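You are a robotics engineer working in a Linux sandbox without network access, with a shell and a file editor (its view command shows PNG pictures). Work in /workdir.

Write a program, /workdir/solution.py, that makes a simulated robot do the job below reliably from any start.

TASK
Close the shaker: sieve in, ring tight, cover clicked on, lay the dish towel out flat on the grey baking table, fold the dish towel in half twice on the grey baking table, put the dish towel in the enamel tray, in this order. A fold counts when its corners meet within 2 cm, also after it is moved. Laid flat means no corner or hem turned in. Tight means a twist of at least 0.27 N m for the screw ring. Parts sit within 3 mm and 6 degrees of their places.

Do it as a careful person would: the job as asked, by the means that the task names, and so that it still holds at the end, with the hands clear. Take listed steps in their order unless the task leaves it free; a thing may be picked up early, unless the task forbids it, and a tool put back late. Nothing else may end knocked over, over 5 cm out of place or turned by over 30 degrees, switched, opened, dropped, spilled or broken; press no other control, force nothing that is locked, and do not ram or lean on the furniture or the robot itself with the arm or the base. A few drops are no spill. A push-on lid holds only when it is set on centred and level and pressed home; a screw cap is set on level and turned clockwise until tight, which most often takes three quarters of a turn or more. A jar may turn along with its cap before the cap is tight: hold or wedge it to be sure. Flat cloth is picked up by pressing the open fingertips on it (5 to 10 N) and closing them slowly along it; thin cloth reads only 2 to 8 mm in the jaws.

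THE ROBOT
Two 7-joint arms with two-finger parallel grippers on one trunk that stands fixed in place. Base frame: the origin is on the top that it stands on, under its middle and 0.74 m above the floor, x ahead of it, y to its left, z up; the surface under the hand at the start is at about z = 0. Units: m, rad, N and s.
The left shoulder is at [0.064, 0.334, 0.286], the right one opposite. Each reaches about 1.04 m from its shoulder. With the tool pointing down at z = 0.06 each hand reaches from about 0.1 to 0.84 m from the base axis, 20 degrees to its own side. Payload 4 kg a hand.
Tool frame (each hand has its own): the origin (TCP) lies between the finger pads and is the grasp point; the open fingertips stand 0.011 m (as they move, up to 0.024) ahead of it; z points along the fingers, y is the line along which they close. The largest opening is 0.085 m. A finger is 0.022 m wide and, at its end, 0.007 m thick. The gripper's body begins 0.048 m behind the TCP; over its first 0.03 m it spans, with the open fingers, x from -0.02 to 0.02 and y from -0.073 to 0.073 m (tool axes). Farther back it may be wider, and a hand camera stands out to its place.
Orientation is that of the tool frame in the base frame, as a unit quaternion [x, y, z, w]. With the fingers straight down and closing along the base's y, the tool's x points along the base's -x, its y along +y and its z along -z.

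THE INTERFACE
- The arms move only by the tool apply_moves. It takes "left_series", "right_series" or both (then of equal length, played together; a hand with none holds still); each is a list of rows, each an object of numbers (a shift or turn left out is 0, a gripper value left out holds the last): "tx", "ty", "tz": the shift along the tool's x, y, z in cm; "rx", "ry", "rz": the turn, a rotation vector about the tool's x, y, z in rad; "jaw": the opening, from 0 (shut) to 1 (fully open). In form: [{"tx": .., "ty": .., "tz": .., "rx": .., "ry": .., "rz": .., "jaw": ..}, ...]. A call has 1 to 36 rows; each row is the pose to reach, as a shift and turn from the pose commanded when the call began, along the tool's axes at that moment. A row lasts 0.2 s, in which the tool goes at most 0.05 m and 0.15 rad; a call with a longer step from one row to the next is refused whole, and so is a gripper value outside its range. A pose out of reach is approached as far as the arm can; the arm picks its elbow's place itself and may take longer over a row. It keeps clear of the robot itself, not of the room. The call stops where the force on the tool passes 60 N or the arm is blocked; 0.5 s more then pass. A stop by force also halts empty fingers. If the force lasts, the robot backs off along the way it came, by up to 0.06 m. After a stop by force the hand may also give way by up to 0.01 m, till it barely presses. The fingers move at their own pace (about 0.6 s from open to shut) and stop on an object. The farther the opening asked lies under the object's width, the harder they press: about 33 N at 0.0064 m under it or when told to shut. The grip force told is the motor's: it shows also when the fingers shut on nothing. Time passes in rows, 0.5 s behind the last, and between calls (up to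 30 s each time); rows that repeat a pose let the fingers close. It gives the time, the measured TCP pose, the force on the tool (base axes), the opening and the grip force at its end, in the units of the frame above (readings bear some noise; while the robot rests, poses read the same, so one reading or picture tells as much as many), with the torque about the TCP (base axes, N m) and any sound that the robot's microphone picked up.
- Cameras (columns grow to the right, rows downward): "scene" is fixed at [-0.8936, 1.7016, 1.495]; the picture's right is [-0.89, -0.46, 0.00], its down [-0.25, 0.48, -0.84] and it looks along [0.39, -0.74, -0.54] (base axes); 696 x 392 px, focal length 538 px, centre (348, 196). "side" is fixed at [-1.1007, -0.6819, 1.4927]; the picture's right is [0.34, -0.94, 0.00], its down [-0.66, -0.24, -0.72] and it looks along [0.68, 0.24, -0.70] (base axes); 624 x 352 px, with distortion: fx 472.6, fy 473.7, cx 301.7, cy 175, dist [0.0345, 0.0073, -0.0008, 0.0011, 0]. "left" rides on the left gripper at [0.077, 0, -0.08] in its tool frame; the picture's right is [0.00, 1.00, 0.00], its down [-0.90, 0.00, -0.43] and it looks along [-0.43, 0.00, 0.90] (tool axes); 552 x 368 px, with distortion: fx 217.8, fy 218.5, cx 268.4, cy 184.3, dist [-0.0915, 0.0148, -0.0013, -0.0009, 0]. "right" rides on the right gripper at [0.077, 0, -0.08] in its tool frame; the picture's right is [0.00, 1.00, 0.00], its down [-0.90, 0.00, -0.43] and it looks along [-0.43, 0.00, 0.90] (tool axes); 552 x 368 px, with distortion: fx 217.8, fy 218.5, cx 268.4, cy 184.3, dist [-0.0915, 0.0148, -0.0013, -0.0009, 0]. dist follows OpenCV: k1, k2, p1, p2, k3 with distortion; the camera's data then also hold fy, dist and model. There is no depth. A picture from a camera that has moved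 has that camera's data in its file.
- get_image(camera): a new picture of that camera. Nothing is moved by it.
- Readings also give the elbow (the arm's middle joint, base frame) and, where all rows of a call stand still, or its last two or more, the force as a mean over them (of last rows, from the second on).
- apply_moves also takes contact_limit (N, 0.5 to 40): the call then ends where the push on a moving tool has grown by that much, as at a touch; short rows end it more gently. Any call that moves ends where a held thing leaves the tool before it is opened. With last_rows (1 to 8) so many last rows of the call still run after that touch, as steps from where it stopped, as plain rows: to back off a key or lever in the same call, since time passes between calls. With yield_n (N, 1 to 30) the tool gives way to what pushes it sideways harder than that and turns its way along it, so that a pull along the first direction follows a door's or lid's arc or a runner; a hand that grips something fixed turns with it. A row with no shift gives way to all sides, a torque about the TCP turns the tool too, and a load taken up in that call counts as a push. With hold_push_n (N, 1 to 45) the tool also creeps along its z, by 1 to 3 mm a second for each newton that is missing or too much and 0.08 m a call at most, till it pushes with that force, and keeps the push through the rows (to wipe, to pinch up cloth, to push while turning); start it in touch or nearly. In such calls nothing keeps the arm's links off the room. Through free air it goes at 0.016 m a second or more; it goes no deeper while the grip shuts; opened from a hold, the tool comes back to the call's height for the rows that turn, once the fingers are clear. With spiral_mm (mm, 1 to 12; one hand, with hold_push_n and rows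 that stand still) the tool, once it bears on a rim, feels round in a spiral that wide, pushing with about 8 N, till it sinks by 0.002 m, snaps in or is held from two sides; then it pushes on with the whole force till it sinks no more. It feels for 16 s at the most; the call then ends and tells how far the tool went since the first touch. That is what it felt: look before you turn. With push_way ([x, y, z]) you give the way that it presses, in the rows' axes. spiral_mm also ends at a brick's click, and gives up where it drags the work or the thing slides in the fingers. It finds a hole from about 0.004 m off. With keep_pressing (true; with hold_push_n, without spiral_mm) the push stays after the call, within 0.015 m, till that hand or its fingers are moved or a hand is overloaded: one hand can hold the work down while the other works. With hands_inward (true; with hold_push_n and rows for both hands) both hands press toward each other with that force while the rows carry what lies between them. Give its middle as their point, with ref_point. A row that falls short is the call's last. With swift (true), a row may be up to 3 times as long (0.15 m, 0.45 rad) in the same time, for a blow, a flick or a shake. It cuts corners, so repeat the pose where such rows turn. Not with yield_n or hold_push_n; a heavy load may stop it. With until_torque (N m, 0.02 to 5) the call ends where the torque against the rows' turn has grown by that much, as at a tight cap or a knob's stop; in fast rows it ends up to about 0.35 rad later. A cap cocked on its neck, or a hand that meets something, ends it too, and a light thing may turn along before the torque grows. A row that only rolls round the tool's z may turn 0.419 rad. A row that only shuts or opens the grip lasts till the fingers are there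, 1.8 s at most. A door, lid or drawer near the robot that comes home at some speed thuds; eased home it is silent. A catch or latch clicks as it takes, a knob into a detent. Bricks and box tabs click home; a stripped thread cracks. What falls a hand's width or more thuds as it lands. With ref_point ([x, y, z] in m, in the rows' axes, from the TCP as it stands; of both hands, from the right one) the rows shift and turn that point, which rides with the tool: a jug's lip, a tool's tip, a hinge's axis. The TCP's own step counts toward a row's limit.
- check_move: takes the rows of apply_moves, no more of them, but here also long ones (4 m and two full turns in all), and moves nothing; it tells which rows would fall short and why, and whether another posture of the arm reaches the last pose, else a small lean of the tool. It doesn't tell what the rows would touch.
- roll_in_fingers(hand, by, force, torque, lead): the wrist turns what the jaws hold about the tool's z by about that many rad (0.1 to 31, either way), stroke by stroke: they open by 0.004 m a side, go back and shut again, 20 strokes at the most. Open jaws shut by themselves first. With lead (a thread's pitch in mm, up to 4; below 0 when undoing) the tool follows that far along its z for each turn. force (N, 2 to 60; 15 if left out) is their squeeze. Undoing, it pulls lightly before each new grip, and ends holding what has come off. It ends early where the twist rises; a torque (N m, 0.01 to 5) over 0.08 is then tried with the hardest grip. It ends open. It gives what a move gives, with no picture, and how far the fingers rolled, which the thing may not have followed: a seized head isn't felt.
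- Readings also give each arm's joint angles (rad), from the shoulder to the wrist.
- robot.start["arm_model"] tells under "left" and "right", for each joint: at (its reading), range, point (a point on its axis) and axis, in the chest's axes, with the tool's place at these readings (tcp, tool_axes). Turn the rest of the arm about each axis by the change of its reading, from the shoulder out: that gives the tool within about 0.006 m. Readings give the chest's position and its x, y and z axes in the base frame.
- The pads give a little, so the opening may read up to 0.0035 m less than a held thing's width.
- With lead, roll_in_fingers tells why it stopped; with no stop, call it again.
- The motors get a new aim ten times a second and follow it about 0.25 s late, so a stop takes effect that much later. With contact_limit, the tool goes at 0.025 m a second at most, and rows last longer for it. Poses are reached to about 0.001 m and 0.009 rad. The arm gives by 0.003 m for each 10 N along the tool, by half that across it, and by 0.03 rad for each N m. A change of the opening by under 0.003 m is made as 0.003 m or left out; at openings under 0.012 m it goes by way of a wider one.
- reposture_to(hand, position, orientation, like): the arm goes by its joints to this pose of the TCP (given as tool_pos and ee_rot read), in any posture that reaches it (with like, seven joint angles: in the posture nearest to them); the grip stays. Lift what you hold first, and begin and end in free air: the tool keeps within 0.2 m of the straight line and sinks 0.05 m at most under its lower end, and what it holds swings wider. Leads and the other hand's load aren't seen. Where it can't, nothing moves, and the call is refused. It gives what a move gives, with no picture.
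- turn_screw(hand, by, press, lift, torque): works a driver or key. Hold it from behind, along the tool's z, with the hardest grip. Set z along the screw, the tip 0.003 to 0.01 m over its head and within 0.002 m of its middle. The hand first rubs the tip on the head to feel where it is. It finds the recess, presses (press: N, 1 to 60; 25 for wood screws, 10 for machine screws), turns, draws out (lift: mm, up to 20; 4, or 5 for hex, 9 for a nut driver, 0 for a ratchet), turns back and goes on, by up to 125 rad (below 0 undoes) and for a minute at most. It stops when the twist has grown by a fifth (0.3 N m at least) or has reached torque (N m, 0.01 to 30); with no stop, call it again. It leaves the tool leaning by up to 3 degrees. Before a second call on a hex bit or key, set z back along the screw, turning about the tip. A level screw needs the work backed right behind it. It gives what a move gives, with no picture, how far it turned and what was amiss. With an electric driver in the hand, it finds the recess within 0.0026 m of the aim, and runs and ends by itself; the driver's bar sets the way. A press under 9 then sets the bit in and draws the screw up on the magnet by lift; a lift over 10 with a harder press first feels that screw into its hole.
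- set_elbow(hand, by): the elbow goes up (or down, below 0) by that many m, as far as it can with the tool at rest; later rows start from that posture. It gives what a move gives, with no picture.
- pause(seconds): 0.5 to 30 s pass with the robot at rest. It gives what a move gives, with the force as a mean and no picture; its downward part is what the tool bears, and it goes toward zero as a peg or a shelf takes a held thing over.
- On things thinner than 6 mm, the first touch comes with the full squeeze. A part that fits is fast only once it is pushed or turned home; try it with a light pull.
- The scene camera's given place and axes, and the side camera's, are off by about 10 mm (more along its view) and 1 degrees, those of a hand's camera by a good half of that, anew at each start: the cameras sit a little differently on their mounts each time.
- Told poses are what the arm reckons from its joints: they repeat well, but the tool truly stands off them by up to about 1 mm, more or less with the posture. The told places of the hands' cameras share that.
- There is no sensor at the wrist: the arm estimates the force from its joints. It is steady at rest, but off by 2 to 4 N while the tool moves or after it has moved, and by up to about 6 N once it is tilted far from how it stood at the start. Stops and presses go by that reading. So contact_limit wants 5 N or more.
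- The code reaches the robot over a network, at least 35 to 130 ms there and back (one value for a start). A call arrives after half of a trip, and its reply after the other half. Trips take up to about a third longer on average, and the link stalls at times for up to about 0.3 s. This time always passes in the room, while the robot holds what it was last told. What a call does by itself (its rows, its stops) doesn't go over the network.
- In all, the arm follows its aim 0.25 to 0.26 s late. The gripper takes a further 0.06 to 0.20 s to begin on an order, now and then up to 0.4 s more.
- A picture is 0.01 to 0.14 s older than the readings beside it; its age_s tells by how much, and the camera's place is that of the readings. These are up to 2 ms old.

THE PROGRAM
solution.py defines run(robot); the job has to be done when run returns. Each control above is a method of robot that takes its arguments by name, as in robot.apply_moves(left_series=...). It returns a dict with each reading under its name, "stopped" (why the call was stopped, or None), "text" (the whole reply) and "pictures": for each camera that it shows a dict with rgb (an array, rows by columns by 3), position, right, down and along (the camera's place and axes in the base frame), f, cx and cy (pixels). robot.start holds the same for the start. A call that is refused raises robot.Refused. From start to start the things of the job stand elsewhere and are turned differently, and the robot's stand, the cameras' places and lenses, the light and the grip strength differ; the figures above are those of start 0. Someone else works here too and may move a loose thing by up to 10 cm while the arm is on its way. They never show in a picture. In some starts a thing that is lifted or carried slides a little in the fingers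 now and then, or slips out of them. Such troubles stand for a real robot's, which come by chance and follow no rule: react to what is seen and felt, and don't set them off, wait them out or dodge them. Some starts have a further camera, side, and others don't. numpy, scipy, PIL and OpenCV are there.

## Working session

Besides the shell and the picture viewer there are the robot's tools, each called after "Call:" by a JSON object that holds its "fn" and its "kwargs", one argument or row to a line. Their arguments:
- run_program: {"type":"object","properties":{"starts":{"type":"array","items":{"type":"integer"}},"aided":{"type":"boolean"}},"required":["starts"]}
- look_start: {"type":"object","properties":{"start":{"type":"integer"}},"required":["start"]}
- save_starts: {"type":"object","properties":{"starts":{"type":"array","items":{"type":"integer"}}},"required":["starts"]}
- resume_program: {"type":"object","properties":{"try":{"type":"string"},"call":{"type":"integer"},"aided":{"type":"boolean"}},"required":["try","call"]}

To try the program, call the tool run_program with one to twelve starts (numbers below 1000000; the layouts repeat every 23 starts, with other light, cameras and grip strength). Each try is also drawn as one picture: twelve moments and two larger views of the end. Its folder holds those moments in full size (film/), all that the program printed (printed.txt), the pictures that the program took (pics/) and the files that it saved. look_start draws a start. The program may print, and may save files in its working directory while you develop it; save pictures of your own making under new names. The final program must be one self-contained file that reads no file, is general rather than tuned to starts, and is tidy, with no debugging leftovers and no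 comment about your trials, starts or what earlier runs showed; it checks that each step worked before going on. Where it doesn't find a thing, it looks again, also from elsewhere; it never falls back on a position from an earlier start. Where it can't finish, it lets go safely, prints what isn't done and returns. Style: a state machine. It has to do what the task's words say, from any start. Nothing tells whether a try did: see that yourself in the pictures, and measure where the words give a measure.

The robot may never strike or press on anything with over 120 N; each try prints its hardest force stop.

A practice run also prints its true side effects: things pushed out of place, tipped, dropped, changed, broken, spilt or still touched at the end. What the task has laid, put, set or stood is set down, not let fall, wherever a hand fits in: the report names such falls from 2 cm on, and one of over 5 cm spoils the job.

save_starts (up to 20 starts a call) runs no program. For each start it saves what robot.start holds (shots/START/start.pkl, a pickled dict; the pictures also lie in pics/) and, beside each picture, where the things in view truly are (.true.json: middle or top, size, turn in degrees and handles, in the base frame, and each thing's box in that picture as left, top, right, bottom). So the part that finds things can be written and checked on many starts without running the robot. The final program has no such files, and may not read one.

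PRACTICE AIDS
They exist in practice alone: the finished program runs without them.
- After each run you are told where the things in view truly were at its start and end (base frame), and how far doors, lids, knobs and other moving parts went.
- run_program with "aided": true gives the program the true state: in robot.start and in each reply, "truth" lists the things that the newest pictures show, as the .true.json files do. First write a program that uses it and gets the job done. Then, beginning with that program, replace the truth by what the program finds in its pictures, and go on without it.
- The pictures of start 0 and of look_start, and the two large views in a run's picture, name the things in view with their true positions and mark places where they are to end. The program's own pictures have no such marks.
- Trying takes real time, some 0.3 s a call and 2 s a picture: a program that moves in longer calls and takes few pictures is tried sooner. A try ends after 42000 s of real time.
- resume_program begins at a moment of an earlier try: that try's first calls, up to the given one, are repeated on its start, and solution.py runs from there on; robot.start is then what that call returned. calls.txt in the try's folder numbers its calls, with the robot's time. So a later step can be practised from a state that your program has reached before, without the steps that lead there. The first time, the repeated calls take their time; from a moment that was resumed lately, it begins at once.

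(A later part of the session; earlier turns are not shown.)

```bash
cd /workdir; cat src/e_sight.py; sed -n '/^class Folding/,$p' /tmp/src_119/f_towel.py
```

```text
# ---------------------------------------------------------------- seeing the towel and the tray

LONG, SHORT = 0.49, 0.337       # the towel's sides
CHECK = 0.035                   # from one of its stripes to the next
Tip = collections.namedtuple('Tip', 'place out angle')
Corner = collections.namedtuple('Corner', 'tip height blunt lack')


def disc(radius):
    return cv2.getStructuringElement(cv2.MORPH_ELLIPSE, (2 * radius + 1,) * 2)


def skew(corners):
    """How far a four-sided shape leans: the shift of its second end, toward the robot, against the first."""
    sides = np.roll(corners, -1, axis=0) - corners
    return (sides[0] - sides[2]) @ unit(sides[1] - sides[3]) / 2


def dye(view):
    """How much of the towel's red each pixel shows; wood and enamel, which are yellow too, show none."""
    return view.redness - np.maximum(view.yellowness, 0) * 0.8


class Plan:
    """Views joined into a map of a level plane, with a pixel to the millimetre (rows along x, columns along y)."""

    def __init__(self, views, centre, reach, solids=(), height=0.002):
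        self.origin = vec(centre[0] - reach[0], centre[1] - reach[1], height)
        cells = np.moveaxis(np.mgrid[:int(2000 * reach[0]), :int(2000 * reach[1])], 0, -1)
        points = self.world(cells)
        self.dye, self.level, self.yellow, best = (np.zeros(cells.shape[:2], np.float32) for _ in range(4))
        for view in views:
            coarse = view.project(self.world(np.moveaxis(np.mgrid[1.5:len(cells):4, 1.5:cells.shape[1]:4], 0, -1)))
            pixels = cv2.resize(coarse.astype(np.float32), None, fx=4, fy=4)[:len(cells), :cells.shape[1]]
            pixels = np.pad(pixels, [(0, n - m) for n, m in zip(cells.shape, pixels.shape)], 'edge')
            sharpness = (sample(view.clear(solids, 4), pixels) > 0.99) * (view.place[2] - height) / norm(points - view.place) ** 3
            better = sharpness > best
            for target, image in ((self.dye, dye(view)), (self.level, view.level), (self.yellow, view.yellowness)):
                target[better] = sample(image, pixels)[better]
            best = np.maximum(best, sharpness)
        self.seen = best > 0

    def world(self, cells):
        return self.origin + np.concatenate([cells * 0.001, np.zeros(np.shape(cells)[:-1] + (1,))], axis=-1)

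    def at(self, image, points):
        return sample(image.astype(np.float32), (points - self.origin)[..., 1::-1] * 1000)

    def grain(self, points, way):
        """How well the checks round these points run along and across a direction, from -1 to 1."""
        smooth = cv2.GaussianBlur(self.dye, (0, 0), 1.5)
        slope = (cv2.Sobel(smooth, -1, 0, 1) + 1j * cv2.Sobel(smooth, -1, 1, 0)) * np.exp(-1j * heading(way))
        power = np.abs(slope) ** 2 * cv2.erode(self.seen.astype(np.uint8), disc(5))
        fit, misfit = (self.at(cv2.blur(power * wave(4 * np.angle(slope)), (36, 36)), points) for wave in (np.cos, np.sin))
        return fit / (np.hypot(fit, misfit) + 1e-3)

    def towel(self):
        """The cells that the towel covers: its checks, with the pale stripes between them closed."""
        dyed = self.dye > np.maximum(0.1, 0.45 * cv2.dilate(self.dye, disc(3)))
        dyed = cv2.morphologyEx(dyed.astype(np.uint8), cv2.MORPH_OPEN, np.ones((3, 3)))
        dyed &= cv2.dilate((self.dye > 0.45).astype(np.uint8), disc(16))
        patches = blobs(cv2.morphologyEx(dyed, cv2.MORPH_CLOSE, disc(9)), 6000)
        if not patches:
            raise Failed('the towel is not in view')
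        return patches[0]


class Outline:
    """The edge of the towel on a plan, as points in order round it."""

    def __init__(self, plan):
        self.plan, self.mask = plan, plan.towel()
        cells = max(cv2.findContours(self.mask.astype(np.uint8), cv2.RETR_EXTERNAL, cv2.CHAIN_APPROX_NONE)[0], key=len)
        self.area, cells = cv2.contourArea(cells) * 1e-6, cells[:, 0, ::-1]
        self.points = plan.world(cells) * [1, 1, 0]
        self.true = cv2.erode(plan.seen.astype(np.uint8), disc(4), borderValue=0)[tuple(cells.T)] > 0
        self.centre = plan.world(np.argwhere(self.mask).mean(axis=0)) * [1, 1, 0]

    def line(self, start, end):
        """The straight piece of edge near a stretch: a point on it, and its direction."""
        along = unit(end - start)
        offsets = self.points[self.true] - start
        near = (0 < offsets @ along) & (offsets @ along < norm(end - start)) & (np.abs(offsets @ np.cross(Z, along)) < 0.02)
        if near.sum() < 25:
            raise Failed("the towel's edge is not in view")
        dx, dy, x, y = cv2.fitLine((offsets[near, :2] * 1000).astype(np.float32), cv2.DIST_L1, 0, 0.01, 0.01).ravel()
        return start + vec(x, y, 0) / 1000, vec(dx, dy, 0) * np.sign(vec(dx, dy, 0) @ along)

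    def corner(self, tip, first, second, stretch):
        """Where the edges that leave a tip in about these directions meet, as judged from a stretch of them."""
        for _ in range(2):
            (p, first), (q, second) = (self.line(tip + way * stretch[0], tip + way * stretch[1]) for way in (first, second))
            if abs(first @ second) > 0.9:
                raise Failed('the towel has no corner there')
            tip = p + first * np.linalg.solve(np.c_[first[:2], -second[:2]], (q - p)[:2])[0]
        return tip

    def tips(self):
        """Where the outline comes to a point: the place, the way it points and its angle."""
        ring, found = gaussian_filter1d(self.points, 3, axis=0, mode='wrap'), []
        back, ahead = (unit(np.roll(ring, shift, axis=0) - ring) for shift in (26, -26))
        angles, out = np.arccos(np.clip((back * ahead).sum(axis=1), -1, 1)), -unit(back + ahead)
        convex = self.plan.at(self.mask, ring - out * 0.01) > self.plan.at(self.mask, ring + out * 0.01)
        angles[~convex | ~minimum_filter1d(self.true, 21, mode='wrap')] = PI
        for i in np.flatnonzero((angles == minimum_filter1d(angles, 51, mode='wrap')) & (angles < 2.5)):
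            found.append(Tip(self.points[i], out[i], angles[i]))
        return found

    def long_hem(self, usable, shunned):
        """The two tips that are likeliest to be the ends of an uncovered long hem; None if there are none.

        Tips near the shunned places are second choice.
        """
        found = []
        for first, second in itertools.combinations(filter(usable, self.tips()), 2):
            way, length = second.place - first.place, norm(second.place - first.place)
            if LONG - 0.075 < length < LONG + 0.025:
                line, inside = first.place + np.linspace(0.08, 0.92, 16)[:, None] * way, unit(np.cross(Z, way))
                inside *= np.sign(inside @ (self.centre - first.place))
                straight = self.plan.grain(line + inside * 0.028, way).mean()
                bare = 1 - self.plan.at(self.mask, line - inside * 0.02).mean()
                blunt = sum(max(0, tip.angle - 1.75) for tip in (first, second))
                score = straight + 0.5 * bare - blunt - 6 * abs(length - LONG)
                dislike = 0.3 * sum(norm(tip.place - place) < 0.08 for tip in (first, second) for place in shunned)
                say('hem', first.place, second.place, 'len %.3f straight %.2f bare %.2f blunt %.2f -> %.2f - %.1f' % (length, straight, bare, blunt, score, dislike))  # DEV
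                if score > 0.25:
                    found.append((score - dislike, [first, second]))
        return max(found, key=lambda hem: hem[0])[1] if found else None

    def corners(self, stretch):
        """The corners of a four-sided towel, anticlockwise, beginning with a long side that runs toward +y or +x."""
        centre, size, angle = cv2.minAreaRect((self.points[:, :2] * 1000).astype(np.float32))
        along = turned(Z * (math.radians(angle) + PI / 2 * (size[1] > size[0])))[:, 0]
        along *= np.sign(along @ (0.5, 1, 0))
        across = np.cross(Z, along)
        return np.array([self.corner((vec(*centre, 0) + along * a * max(size) / 2 + across * b * min(size) / 2) / 1000,
                                     -along * a, -across * b, stretch) for a, b in ((-1, -1), (1, -1), (1, 1), (-1, 1))])

    def bluntness(self, corners):
        return np.array([norm(self.points - corner).min() for corner in corners])

    def rectangle(self, long, short, slack, stretch=(0.022, 0.11)):
        """The corners, if the towel is a straight-sided rectangle of this size within the slack; else None."""
        try:
            corners = self.corners(stretch)
        except Failed:
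            return None
        sides = np.roll(corners, -1, axis=0) - corners
        points = self.points[self.true & (norm(self.points[:, None] - corners).min(axis=1) > 0.05)]
        bulge = np.abs(np.einsum('psk,sk->ps', points[:, None] - corners, unit(np.cross(Z, sides)))).min(axis=1).max()
        say('RECT', mm(corners[:, :2]), 'sides', mm(norm(sides)), 'bulge', mm(bulge), 'skew', mm(skew(corners)), 'blunt', mm(self.bluntness(corners)))  # DEV
        return corners if max(*np.abs(norm(sides) - (long, short) * 2), bulge, abs(skew(corners)) / 2) < slack else None

    def stripe_phase(self, start, end):
        """Where the stripes lie against the edge between two corners, as a complex number."""
        along, depths, phase = unit(end - start), np.arange(-0.02, 0.1, 0.0005), 0
        edge = start + np.arange(0.04, norm(end - start) - 0.04, 0.001)[:, None] * along
        dyed = self.plan.at(self.plan.dye, edge[:, None] + depths[:, None] * np.cross(Z, along))
        for first in range(0, len(edge) - 70, 35):
            profile = dyed[first:first + 70].mean(axis=0)
            depth = depths - depths[np.argmax(profile > 0.2 * profile[depths > 0.03].mean())]
            phase += (profile * (np.abs(depth - 0.006 - CHECK) < CHECK)) @ np.exp(2j * PI * depth / CHECK)
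        return phase

    def pale_hems(self, corners):
        """Whether the flat towel ends in a pale stripe along its near and along its right side; opposite hems differ."""
        phases = np.array([self.stripe_phase(*side) for side in zip(corners, np.roll(corners, -1, axis=0))])
        return (phases[[2, 3]] * phases[[0, 1]].conj()).imag > 0


def cloth_near(view, corner, out, solids):
    """The cloth that a close view shows round a corner: how far each point lies ahead of it along `out`, and aside."""
    ahead, aside = np.mgrid[-0.06:0.03:0.0005, -0.06:0.06:0.0005]
    pixels = view.project(corner + Z * 0.001 + ahead[..., None] * out + aside[..., None] * np.cross(Z, out))
    seen = sample(view.clear(solids), pixels) > 0.99
    near = cv2.dilate((sample(dye(view), pixels) > 0.4).astype(np.uint8), disc(24)) > 0
    warmth = sample(view.redness + view.yellowness, pixels)
    if (seen & ~near).any():
        warmth -= np.median(warmth[seen & ~near])
    cloth = (warmth > np.maximum(0.1, 0.4 * cv2.dilate(warmth, disc(3)))) & near & seen
    cloth = cv2.morphologyEx(cloth.astype(np.uint8), cv2.MORPH_OPEN, disc(2))
    for patch in blobs(cv2.morphologyEx(cloth, cv2.MORPH_CLOSE, disc(10))):
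        return ahead[patch], aside[patch]
    raise Failed("the towel's corner is not in view")


def nose(ahead, aside):
    """How far the cloth reaches out at a corner, and how much it lacks there of filling a right angle."""
    reach = ahead.max()
    end = ahead > reach - 0.016
    return reach, ((ahead + aside)[end].max() + (ahead - aside)[end].max()) / 2 - reach


def outer_corners(view, corner, out, solids):
    """The corners of a stack that stick out farthest toward either side."""
    ahead, aside = cloth_near(view, corner, out, solids)
    picks = [np.argmax(ahead + slant * aside - (ahead < ahead.max() - 0.03)) for slant in (-0.42, 0.42)]
    return [corner + ahead[i] * out + aside[i] * np.cross(Z, out) for i in picks]


def top_corner(view, corner, ways, pale):
    """The corner of a stack's top layer, by its checks. The ways lead inward from its long hem and from its short one."""
    depths, bands = np.arange(0.002, 0.002 + 2 * CHECK, 0.0005), np.arange(0.006, 0.054, 0.001)
    dyed = dye(view)
    for _ in range(3):
        shifts = []
        for way, other, stripe in zip(ways, ways[::-1], np.where(pale, 0.003, (0.024, 0.03))):
            checks = sample(dyed, view.project(corner + depths[:, None, None] * way + bands[:, None] * other))
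            phases = -(np.hanning(len(depths)) * np.exp(2j * PI * (depths - stripe) / CHECK)) @ checks
            near, far = phases.reshape(2, -1).sum(axis=1)
            shifts.append((np.angle(near) + 0.75 * np.angle(near * far.conj())) * CHECK / (2 * PI))
        corner = corner + shifts @ ways
    return corner


class Tray:
    """The enamel tray, found as a rectangle of its size that is creamier than the table."""

    HALF, RIM = vec(0.155, 0.125), 0.028

    def __init__(self, views):
        plan, cell = Plan(views, (0.2, -0.62), (0.264, 0.3), height=self.RIM), 3
        cream = np.clip((cv2.blur(plan.yellow, (5, 5)) - np.percentile(plan.yellow[plan.seen], 40)) / 0.025 - 1, -1, 1)
        votes = (cream * (plan.seen & ~cv2.dilate((plan.dye > 0.15).astype(np.uint8), disc(12)).astype(bool)))[::cell, ::cell]
        grid, fits = np.moveaxis(np.mgrid[-80:81, -80:81], 0, -1) * cell * 0.001, []
        for yaw in np.radians(np.arange(-90, 90, 2)):
            beyond = (np.abs(grid @ turned(Z * yaw)[:2, :2]) - self.HALF).max(axis=-1)
            band = (np.clip(-beyond / 0.002, -1, 1) * (np.abs(beyond) < 0.03)).astype(np.float32)
            score = cv2.filter2D(votes, -1, band, borderType=cv2.BORDER_CONSTANT) / np.abs(band).sum()
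            fits.append((score.max(), yaw, np.array(np.unravel_index(score.argmax(), score.shape))))
        score, yaw, place = max(fits, key=lambda fit: fit[0])
        self.centre, self.axes = plan.world(place * cell) * [1, 1, 0], turned(Z * yaw)
        say('TRAY', self.centre, round(math.degrees(yaw)), float(score))  # DEV
        if score < 0.45:
            raise Failed('the tray is not in view')

    def beyond(self, points):
        """How far points lie outside the rim (below 0: inside)."""
        return (np.abs((points - self.centre) @ self.axes)[..., :2] - self.HALF).max(axis=-1)


def red_patch(view, solids=()):
    """Where the towel lies as one view shows it, as points of the table; None if it does not show."""
    red = cv2.morphologyEx(((dye(view) > 0.45) * view.clear(solids)).astype(np.uint8), cv2.MORPH_OPEN, np.ones((2, 2)))
    for patch in blobs(cv2.morphologyEx(red, cv2.MORPH_CLOSE, disc(6)), 300)[:2]:
        points = view.on_plane(pixels_of(patch), 0.02) * [1, 1, 0]
        x, y, _ = np.median(points, axis=0)
        if -0.07 < x < WALL_X and WALL_Y < y < 0.47:
            return points
    return None
class Folding(Towel):
    """Folds the towel by lifting it along a middle line and laying it down again, and draws it into the tray."""

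    OVER_TRAY = [to(position, down(yaw * PI), OPEN)
                 for position, yaw in (((0.2, -0.63, 0.31), 0.8), ((0.36, -0.6, 0.33), 1), ((0.2, -0.74, 0.3), 0.6))]
    pale = None                 # whether the hems that end up on top show a pale stripe

    def grip_line(self, ends, insets, axes, width, clearance, thinnest):
        """Pinch the towel up across a line, near both its ends; the right hand's jaws have to read more than `thinnest`."""
        arms, outs = self.arms, {h: unit(ends[h] - ends[OTHER[h]]) for h in HANDS}
        spots = {h: (ends[h] - outs[h] * inset, axes[h], outs[h]) for h, inset in zip(HANDS, insets)}
        say('LINE', mm(ends['left']), mm(ends['right']))  # DEV
        self.pinch(spots, width, 10, clearance)
        clear_of_cloth = {h: to(arms.place(h) + Z * 0.0065) for h in HANDS}
        with contextlib.suppress(Parted):
            arms.go(clear_of_cloth)     # this mostly takes the push off
        arms.leave(clear_of_cloth, {'rows': 1}, {**{h: to(width=0) for h in HANDS}, 'rows': 4})
        snap(self.eyes, 'closed')  # DEV
        again = {h: spots[h] for h in HANDS if arms.width(h) < THINNEST}
        if again:
            say('AGAIN', list(again))  # DEV
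            self.release(*again)
            self.pinch(again, 0.04, 10, clearance)
        self.check_layers({'left': THINNEST, 'right': thinnest}, 0.009)

    def centred(self, ends, axes, width):
        """The ends of the upper layer's middle line, from close by.

        At the crease it lies halfway between the edges. At the hems, where the lower layer may stick out, a stripe shows it.
        """
        along = unit(ends['left'] - ends['right'])
        across = np.cross(Z, along)
        self.approach({h: to(ends[h] - along * SIDE[h] * 0.017 + Z * 0.09, axes, width) for h in HANDS})
        (middle, stripe), (other_middle, other_stripe) = (
            Plan([self.eyes.look(h)], ends[h], (0.22, 0.1), self.red_things, 0.004).section(ends[h], across, -along * SIDE[h]) for h in HANDS)
        say('CENTRED', mm(list(ends.values())), np.round(vec(middle, stripe, other_middle, other_stripe) * 1000, 1))  # DEV
        return {'left': ends['left'] + across * middle, 'right': ends['right'] + across * (other_stripe + middle - stripe)}

    def fold(self, axes, depth, drag, end, turn, way, leans, lowest):
        """Lift the gripped line, turn it, and lay the towel down along `way`, dragging it, till the line is at `end`."""
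        arms, run = self.arms, depth + drag
        held = {h: self.tip(h) for h in HANDS}
        middle, start = sum(held.values()) / 2, end - way * run

        def both(place, z, share, turn=turn):
            spin = turned(Z * turn)
            return {h: holding(at_height(place + spin @ (held[h] - middle), z), leaning(way, lean * share) @ spin @ axes[h], 0)
                    for h, lean in zip(HANDS, leans)}

        shares = np.linspace(0, 1, 2 + int(abs(turn) / 0.4))
        arms.go(both(middle, depth * 0.8, 0, 0),
                *[both(middle + (start - middle) * u, depth + 0.028, 0.2 * u, turn * u) for u in shares], soft=3)
        self.check_hold(*HANDS)
        snap(self.eyes, 'apex', ['right'])  # DEV
        steps = trailing(depth, run - 0.015) + [(run, lowest)]
        arms.go(*[both(start + way * along, up, np.interp(along / (run - 0.015), (0.3, 1), (0.2, 1))) for along, up in steps], soft=3)
        self.check_hold(*HANDS)
        snap(self.eyes, 'landed', ['right'])  # DEV

    def slip_off(self, way, *hands):
        """Open hands that have laid a crease down along `way`, and draw them back from it."""
        self.arms.leave({**{h: holding(at_height(self.tip(h), 0.018), self.arms.axes(h), 0.025) for h in hands}, 'rows': 2})
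        self.arms.leave({h: holding(self.tip(h) + way * 0.035 + Z * 0.057, leaning(way, -0.3) @ self.arms.axes(h)) for h in hands})

    def draw_taut(self, way, inset=0.115, pull=0.03, push=6):
        """The left fingers press on the hems while the right hand, which holds the crease, takes the slack out of all layers."""
        arms, axes = self.arms, down(heading(way) - PI / 2)
        spot = self.tip('right') - way * inset + axes[:, 0] * 0.005
        self.slip_off(way, 'left')
        self.approach({'left': holding(at_height(spot, 0.05), axes, 0)})
        arms.leave({'left': holding(at_height(spot, 0.007), axes)})
        arms.call('apply_moves', left_series=[{}] * 4, hold_push_n=push, keep_pressing=True)
        snap(self.eyes, 'pressed', ['left'])  # DEV
        with contextlib.suppress(Parted):
            arms.move('right', to(arms.place('right') + way * pull), step=0.005)
        snap(self.eyes, 'taut', ['left'])  # DEV
        self.slip_off(way, 'right')
        arms.leave({'left': to(arms.place('left') + Z * 0.05)})

    def first_fold(self, outline, corners):
        """The short hems come together; the crease ends up on the left.

        The halves hang askew, one way or the other by which side is up; jaws that close aslant make up for it.
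        """
        landing = Y * 0.0025    # the lower half loses twice as much as it is laid down
        ends = {'left': outline.middle(*corners[:2]) - landing, 'right': outline.middle(*corners[2:]) - landing}
        back, far = unit(ends['right'] - ends['left']), ends['left'][0]
        off_the_wall = {'left': np.interp(far, (0.675, 0.7), (0.425, 0.6)), 'right': np.interp(far, (0.675, 0.7), (0.275, 0.55))}
        self.pale = outline.pale_hems(corners)
        aslant = turned(Z * (0.2 if self.pale[0] == self.pale[1] else -0.2))
        say('PALE', self.pale)  # DEV
        axes = {h: leaning(back, off_the_wall[h]) @ down(heading(back)) for h in HANDS}
        self.grip_line(ends, (0.017, 0.017), {h: aslant @ axes[h] for h in HANDS}, 0.046, 0.003, THINNEST)
        self.fold(axes, LONG / 2 - 0.012, 0.1, vec(0.46, 0.13, 0), -heading(-back), Y, (0.6, 0.6), 0.013)
        self.slip_off(Y, *HANDS)

    def second_fold(self, outline, corners):
        """The long hems come together; the new crease ends up on the right."""
        ends = dict(zip(HANDS, sorted((outline.middle(*corners[:2]), outline.middle(*corners[2:])), key=lambda end: -end[1])))
        yaw, way = heading(ends['left'] - ends['right']), unit(vec(0.1, -1, 0))
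        ends = self.centred(ends, down(yaw), 0.052)
        axes = dict.fromkeys(HANDS, down(yaw))
        self.grip_line(ends, (0.017, 0.025), axes, 0.052, 0.006, FOUR_LAYERS)
        self.fold(axes, SHORT / 2 - 0.015, 0.13, vec(0.44, -0.09, 0), wrapped(heading(way) - PI / 2 - yaw), way, (0.7, 0.9), 0.009)
        self.draw_taut(way)

    def corner_gap(self, hand, corners, index):
        """How far apart the towel's own corners lie at this corner of the twice folded towel, as seen from close above."""
        corner, out, sides = corners[index], outward(corners)[index], corners[[index - 1, (index + 1) % 4]] - corners[index]
        ways, axes = unit(sides[np.argsort(norm(sides))]), off_shoulder(hand, corner - out * 0.077) @ down(heading(out) + PI)
        before = to(self.arms.place(hand), self.arms.axes(hand))
        self.approach({hand: to(corner + Z * 0.144 - axes @ (0.077, 0, -0.08), axes, OPEN)})
        view = self.eyes.look(hand)
        self.approach({hand: before})
        tips = np.array([top_corner(view, corner + (ways.sum(axis=0) + Z) * 0.008, ways, self.pale),
                         *outer_corners(view, corner + Z * 0.004, out, self.red_things)])[:, :2]
        say('STAGGER', hand, mm(norm(tips[:, None] - tips).max()), mm(tips), mm(corner), np.round(ways, 3).tolist())  # DEV
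        return norm(tips[:, None] - tips).max()

    def find_tray(self):
        views = []
        for station in self.OVER_TRAY:
            self.approach({**self.SURVEY, 'right': station})
            views.append(self.eyes.look('right'))
            try:
                return Tray(views)
            except Failed:
                pass
        raise Failed('the tray was not found')

    @staticmethod
    def tow_path(tip, back, tray):
        """The way for the towing fingers, from a curve for the point 0.2 m behind them that the towel turns about."""
        trail = tray.axes @ turned(Z * np.interp(heading(tray.axes[:, 0]), (-0.2, 0), (0.76, 0.65)))[:, 0]
        first, last = tip + back * 0.225, tray.centre - tray.axes @ (0.089, 0.056, 0) + trail * 0.2
        knots = np.array([first, (0.44, -0.33, 0), last + trail * 0.16, last])
        curve = CubicHermiteSpline((0, 1), knots[::3], 3 * np.diff(knots, axis=0)[::2])
        shares = np.linspace(0.12, 1, 10)
        return curve(shares) + 0.2 * unit(curve(shares, 1)), unit(curve(shares, 1))

    def put_away(self, corners, tray):
        """Grip all layers at the corner where the creases meet, and tow the towel over the table into the tray."""
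        arms, index = self.arms, np.argmin(corners @ (1, 1, 0))
        tip, out = corners[index], outward(corners)[index]
        axes = pinch_axes('right', tip, out, 0.3)
        self.pinch({'right': (tip - out * 0.0255, axes, out)}, 0.065, 8, 0.008, step=0.0048)
        self.check_layers({'right': FOUR_LAYERS + 0.0005}, 0.018)
        keys = [holding(at_height(tip - out * 0.01, 0.021), axes, 0)]
        points, ways = self.tow_path(tip, unit(corners[index - 2] - tip), tray)
        for point, way in zip(points, ways):
            height = min(np.interp(tray.beyond(point), (0.03, 0.16), (0.09, 0.022)), 0.04 + 0.7 * norm(point - points[-1]))
            spin = turned(Z * (heading(way) - heading(out)))
            keys.append(holding(at_height(point, height), off_shoulder('right', point) @ spin @ axes))
        arms.move('right', *keys, to(keys[-1][0] - Z * 0.024), soft=3)
        self.check_hold('right')
        snap(self.eyes, 'towed', ['right'])  # DEV
        self.release('right', width=0.03)

    def see_in_tray(self, tray):
        """The towel's outline in the tray, and whether all of it lies inside the rim."""
        self.approach({'right': self.OVER_TRAY[0]})
        view = self.eyes.look('right')
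        with contextlib.suppress(Failed):
            tray = Tray([view])
        over_rim, lying = (Outline(Plan([view], tray.centre, (0.26, 0.26), height=height)) for height in (Tray.RIM, 0.012))
        draw(self.arms, lying)  # DEV
        say('INSIDE', tray.beyond(over_rim.points).max())  # DEV
        return lying, tray.beyond(over_rim.points).max() < 0.012
```

```bash
cd /workdir; grep -v " pic " runs/131_start211/log.txt | cut -c1-260 | head -90; ls runs/131_start211; sed -n '/def put_away/,/def see_in/p' /tmp/src_122/f_towel.py; cat dev/build.py | head -90
```

```text
1 apply t=180.2(0) l [0.49, 0.1795, 0.2803] F[0.4, -0.3, 1.2] w0.0853 g0 r [0.4896, -0.1794, 0.2801] F[-0.4, 0.7, -1.4] w0.0853 g0
GAPS survey (334 -257 3) (324 230 1) (663 245 1) (678 -247 4) 01:487 32:492 03:344 12:339 02:600 13:594 1.0
RECT [[677, -252], [666, 242], [324, 231], [343, -259]] sides [493, 343, 490, 334] bulge 5 skew 2 blunt [5, 2, 6, 2]
STATE first fold call 3 t 180.2
4 apply t=184.3(2) l [0.5995, 0.2331, 0.0883] F[0.7, 0.4, 3.9] w0.0464 g0 r [0.3584, 0.2222, 0.0842] F[-0.5, -1.0, -1.0] w0.0464 g0
5 apply t=185.1(0) l [0.6247, 0.2304, 0.0878] F[-0.2, -0.5, 3.8] w0.0464 g0 r [0.3585, 0.222, 0.0854] F[-0.5, -0.7, -1.4] w0.0464 g0
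6 apply t=186.3(1) l [0.6243, 0.2307, 0.0273] F[0.8, 1.2, 1.5] w0.0464 g0 r [0.3591, 0.2227, 0.0249] F[-1.1, 0.4, -1.7] w0.0464 g0
7 apply t=188.8(7) l [0.6292, 0.2112, 0.0269] F[-1.2, 5.4, 8.6] w0.0023 g29 r [0.3613, 0.2032, 0.0253] F[-0.9, 1.5, 8.0] w0.0023 g31
GAPS shut (336 -251 4) (328 207 1) (661 222 2) (680 -239 4) 01:458 32:461 03:344 12:333 02:573 13:568 0.95
10 apply t=190.0(4) l [0.6279, 0.2045, 0.037] F[-1.1, 0.9, 1.3] w0.0023 g29 r [0.3604, 0.1955, 0.0345] F[-0.6, 0.1, -0.6] w0.0023 g31
GAPS lifted (336 -251 4) (327 200 11) (661 215 13) (680 -239 4) 01:451 32:454 03:344 12:334 02:568 13:563 0.94
13 apply t=192.5(8) l [0.6252, 0.2695, 0.0382] F[0.8, -0.5, 2.4] w0.0023 g29 r [0.3585, 0.2612, 0.0397] F[-0.5, -0.9, -1.3] w0.0023 g31
GAPS drawn (330 -198 4) (324 266 16) (659 280 14) (674 -187 4) 01:464 32:467 03:344 12:335 02:580 13:572 0.96
15 apply t=196.9(16) l [0.6452, -0.1612, 0.0348] F[-0.8, -0.5, 3.7] w0.0023 g29 r [0.3758, -0.1674, 0.035] F[-0.3, 0.4, 0.1] w0.0023 g31
GAPS landed (330 -197 4) (343 -160 12) (679 -149 12) (674 -190 4) 01:40 32:42 03:344 12:336 02:352 13:332 0.51
18 apply t=198.8(5) l [0.6444, -0.1693, 0.0428] F[-0.4, 1.3, 3.8] w0.0403 g0 r [0.3764, -0.1749, 0.0435] F[0.1, 0.9, -3.5] w0.0403 g0
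GAPS open (329 -197 3) (346 -175 20) (680 -184 15) (675 -190 1) 01:32 32:16 03:346 12:334 02:351 13:329 0.51
20 apply t=200.0(2) l [0.6438, -0.1856, 0.0914] F[1.0, 1.3, 2.2] w0.0403 g0 r [0.3774, -0.1913, 0.0945] F[-0.4, -0.8, -1.6] w0.0403 g0
STATE inspect half call 20 t 200.0
21 apply t=200.8(0) l [0.6015, -0.1849, 0.092] F[0.4, 0.6, 0.8] w0.0403 g0
22 apply t=204.4(2) l [0.4891, 0.1791, 0.2805] F[0.0, 0.3, 1.0] w0.0853 g0 r [0.4888, -0.1801, 0.2798] F[0.4, -0.2, -1.3] w0.0853 g0
GAPS survey (329 -197 2) (347 -178 21) (681 -187 12) (675 -190 1) 01:32 32:12 03:346 12:334 02:352 13:328 0.51
RECT [[334, -198], [684, -191], [675, 48], [331, 40]] sides [350, 239, 344, 238] bulge 8 skew -1 blunt [4, 4, 2, 4]
STATE second fold call 24 t 204.4
25 apply t=208.3(2) l [0.4153, 0.0876, 0.2804] F[-0.9, 0.7, 1.0] w0.0464 g0
26 apply t=211.7(2) l [0.3399, -0.0052, 0.086] F[0.5, 0.2, 3.6] w0.0464 g0 r [0.3433, -0.1626, 0.0865] F[0.5, 0.3, -2.1] w0.0464 g0
27 apply t=212.8(1) l [0.3415, -0.0038, 0.0263] F[0.2, 0.2, 2.8] w0.0464 g0 r [0.3434, -0.1623, 0.0257] F[-0.3, 0.5, -0.8] w0.0464 g0
28 apply t=214.8(7) l [0.3617, -0.0062, 0.0258] F[0.1, -3.0, 5.9] w0.0067 g29 r [0.3654, -0.1607, 0.0263] F[-1.2, 1.2, 7.7] w0.0020 g20
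GAPS shut (363 -181 13) (360 -176 21) (675 -189 12) (669 -192 1) 01:9 32:12 03:306 12:315 02:312 13:310 0.47
31 apply t=216.1(5) l [0.3673, -0.0055, 0.0399] F[0.8, -1.8, 1.0] w0.0067 g29 r [0.3703, -0.1607, 0.0386] F[-1.1, 2.9, -1.2] w0.0020 g19
GAPS lifted (349 -192 6) (365 -176 35) (675 -189 12) (669 -192 1) 01:36 32:12 03:320 12:311 02:326 13:306 0.47
34 apply t=218.3(10) l [0.316, -0.0065, 0.0388] F[0.4, -2.4, 1.8] w0.0067 g29 r [0.3181, -0.1621, 0.0398] F[0.0, 3.1, -1.5] w0.0020 g20
GAPS drawn (297 -194 6) (313 -177 36) (641 -178 12) (636 -182 1) 01:38 32:12 03:339 12:328 02:344 13:324 0.49
36 apply t=221.9(18) l [0.5993, -0.0005, 0.0361] F[1.2, -2.5, 0.7] w0.0067 g29 r [0.6044, -0.1567, 0.0375] F[-0.8, 2.3, -0.3] w0.0020 g20
GAPS landed (477 -118 12) (599 -172 34) (647 -179 11) (641 -183 1) 01:135 32:12 03:176 12:53 02:180 13:54 0.26
39 apply t=223.8(6) l [0.6048, 0.0001, 0.0444] F[1.1, 0.7, 1.6] w0.0397 g0 r [0.6123, -0.156, 0.0433] F[-0.6, -0.2, -2.1] w0.0400 g0
GAPS open (476 -119 12) (639 -178 22) (647 -181 7) (641 -182 1) 01:173 32:8 03:176 12:17 02:181 13:21 0.26
41 apply t=225.0(2) l [0.6226, 0.0002, 0.0933] F[-0.7, 0.1, 0.3] w0.0397 g0 r [0.628, -0.155, 0.0939] F[-0.9, 0.1, -2.4] w0.0400 g0
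STATE find tray call 41 t 225.0
42 apply t=225.9(1) l [0.6012, 0.0002, 0.0937] F[1.5, 1.1, 0.6] w0.0397 g0 r [0.6004, -0.1554, 0.0942] F[-0.4, -0.1, -0.9] w0.0400 g0
43 apply t=229.3(2) l [0.5565, 0.0891, 0.2808] F[-1.5, 0.3, 2.4] w0.0853 g0
44 apply t=233.4(2) l [0.4897, 0.1797, 0.2801] F[1.0, -0.2, 2.7] w0.0853 g0 r [0.1979, -0.6301, 0.3075] F[-0.3, 0.3, -2.0] w0.0853 g0
TRAY [0.134, -0.551, 0.0] -10 0.7313
STATE inspect quarter call 45 t 233.4
46 apply t=237.6(2) l [0.4897, 0.1804, 0.2794] F[0.4, 0.1, 2.4] w0.0853 g0 r [0.4885, -0.1785, 0.2782] F[-1.3, -0.1, -1.9] w0.0853 g0
GAPS survey (476 -119 12) (647 -185 1) (647 -181 3) (641 -182 1) 01:183 32:6 03:176 12:4 02:182 13:6 0.26
RECT [[649, -193], [635, 60], [461, 49], [472, -201]] sides [253, 174, 251, 178] bulge 9 skew -1 blunt [9, 9, 8, 2]
49 apply t=240.5(1) r [0.5936, -0.1407, 0.0645] F[0.3, 0.8, -0.6] w0.0853 g0
51 apply t=243.0(1) r [0.4869, -0.1789, 0.2773] F[-0.4, -0.2, -1.2] w0.0853 g0
STAGGER right 16 [[649, -173], [645, -188], [646, -188]] [649, -193, 0] [[-0.999, -0.047, 0.0], [-0.057, 0.998, 0.0]]
STATE put away call 51 t 243.0
52 apply t=246.5(2) r [0.6009, -0.1846, 0.0887] F[0.0, -0.2, -0.8] w0.0461 g0
53 apply t=247.3(0) r [0.6232, -0.1864, 0.0891] F[-0.9, 0.6, -0.4] w0.0461 g0
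54 apply t=248.3(1) r [0.6244, -0.185, 0.0288] F[-0.1, 0.7, -0.7] w0.0461 g0
55 apply t=250.8(11) r [0.6248, -0.1654, 0.0264] F[-0.5, -0.8, 5.1] w0.0023 g24
GAPS shut (482 -122 13) (640 -161 10) (645 -161 3) (640 -167 1) 01:162 32:8 03:164 12:8 02:167 13:10 0.26
57 apply t=252.0(5) r [0.6226, -0.1576, 0.0369] F[0.3, -0.3, -0.6] w0.0023 g25
GAPS lifted (483 -122 13) (638 -155 21) (652 -172 8) (647 -177 1) 01:158 32:9 03:173 12:25 02:176 13:31 0.26
59 apply t=253.5(4) r [0.6229, -0.1566, 0.0372] F[-0.1, -0.6, -2.2] w0.0499 g0
60 apply t=254.6(2) r [0.6226, -0.1566, 0.0971] F[-0.5, -0.1, -1.7] w0.0499 g0
FAILED put away the right fingers did not get the right layers (2.3 mm)
61 apply t=256.0(0) l [0.4897, 0.1803, 0.2793] F[0.2, 0.2, 2.3] w0.0397 g0 r [0.6226, -0.1566, 0.0971] F[-0.7, 0.9, -1.4] w0.0400 g0
STATE find tray call 61 t 256.0
62 apply t=256.8(0) r [0.6003, -0.1577, 0.0981] F[0.0, 0.4, -0.8] w0.0400 g0
63 apply t=261.0(2) l [0.4904, 0.1799, 0.2808] F[1.2, -0.4, 2.1] w0.0853 g0 r [0.2002, -0.6305, 0.3082] F[0.1, 0.6, 0.0] w0.0853 g0
TRAY [0.134, -0.551, 0.0] -10 0.73
STATE inspect quarter call 64 t 261.0
65 apply t=265.4(2) l [0.4903, 0.1803, 0.2797] F[1.4, -0.2, 2.2] w0.0853 g0 r [0.492, -0.1801, 0.2777] F[-0.2, -0.7, -0.3] w0.0853 g0
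GAPS survey (482 -122 13) (649 -162 5) (653 -174 5) (648 -178 1) 01:171 32:7 03:175 12:12 02:178 13:16 0.26
RECT [[655, -174], [635, 63], [465, 45], [483, -204]] sides [238, 171, 250, 176] bulge 9 skew -15 blunt [4, 11, 5, 1]
68 apply t=268.2(1) r [0.5951, -0.1274, 0.0648] F[-0.2, -0.2, -0.8] w0.0853 g0
70 apply t=270.8(1) r [0.4919, -0.1799, 0.278] F[0.7, 1.0, -1.1] w0.0853 g0
STAGGER right 38 [[644, -141], [648, -179], [653, -174]] [655, -174, 0] [[-0.985, -0.172, 0.0], [-0.084, 0.996, 0.0]]
FAILED inspect quarter the corners lie 38 mm apart
71 apply t=272.2(0) l [0.4903, 0.1802, 0.2798] F[1.3, -0.3, 2.4] w0.0397 g0 r [0.4921, -0.1803, 0.2781] F[0.3, 0.7, -0.8] w0.0409 g0
STATE inspect call 71 t 272.2
calls.txt
film
film.png
log.txt
p002l.pkl
p002l.png
p003map.png
p003r.pkl
p003r.png
p008l.pkl
p008lshut.png
p009r.pkl
p009rshut.png
p011l.pkl
p011llifted.png
p012r.pkl
p012rlifted.png
p014r.pkl
p014rdrawn.png
p016l.pkl
p016llanded.png
p017r.pkl
p017rlanded.png
p019r.pkl
p019ropen.png
p023l.pkl
p023l.png
p024map.png
p024r.pkl
p024r.png
p029l.pkl
p029lshut.png
p030r.pkl
p030rshut.png
p032l.pkl
p032llifted.png
p033r.pkl
p033rlifted.png
p035r.pkl
p035rdrawn.png
p037l.pkl
p037llanded.png
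p038r.pkl
p038rlanded.png
p040r.pkl
p040ropen.png
p045r.pkl
p045r.png
p047l.pkl
p047l.png
p048map.png
p048r.pkl
p048r.png
p050r.pkl
p050r.png
p056r.pkl
p056rshut.png
p058r.pkl
p058rlifted.png
p064r.pkl
p064r.png
p066l.pkl
p066l.png
p067map.png
p067r.pkl
p067r.png
p069r.pkl
p069r.png
pics
printed.txt
solution.py
    def put_away(self, corners, tray):
        """Grip the four corners, so that they cannot part, and tow the towel over the table into the tray."""
        arms, index = self.arms, np.argmin(corners @ (1, 1, 0))
        out, (across, along) = outward(corners)[index], inward_ways(corners, index)
        axes = down(heading(across))
        self.pinch({'right': (corners[index] + along * 0.02 + across * 0.024, axes, -along)}, 0.056, 8, 0.008, step=0.0044)
        self.check_layers({'right': FOUR_LAYERS}, 0.018)
        keys = [holding(at_height(self.tip('right') + out * 0.015, 0.021), axes, 0)]
        points, ways = self.tow_path(self.tip('right') + out * 0.025, -out, tray)
        for point, way in zip(points, ways):
            height = min(np.interp(tray.beyond(point), (0.03, 0.16), (0.09, 0.022)), 0.04 + 0.7 * norm(point - points[-1]))
            spin = turned(Z * (heading(way) - heading(out)))
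            keys.append(holding(at_height(point, height), off_shoulder('right', point) @ spin @ axes))
        arms.move('right', *keys, to(keys[-1][0] - Z * 0.024), soft=3)
        self.check_hold('right')
        snap(self.eyes, 'towed', ['right'])  # DEV
        self.release('right', width=0.03)

    def see_in_tray(self, tray):
import sys,glob,re
"usage: build.py [final] [test.py]"
parts=[open(f).read() for f in sorted(glob.glob('/workdir/src/[a-z]_*.py'))]
src=''.join(parts)
args=sys.argv[1:]
if 'final' in args:
    src=''.join(l for l in src.splitlines(True) if not l.rstrip().endswith('# DEV'))
    src=re.sub(r'\n{4,}','\n\n\n',src).rstrip()+'\n'
else:
    src+='\n'+open('/workdir/dev/hooks.py').read()
    for a in args: src+='\n'+open(a).read()
open('/workdir/solution.py','w').write(src)
compile(src,'solution.py','exec')
```

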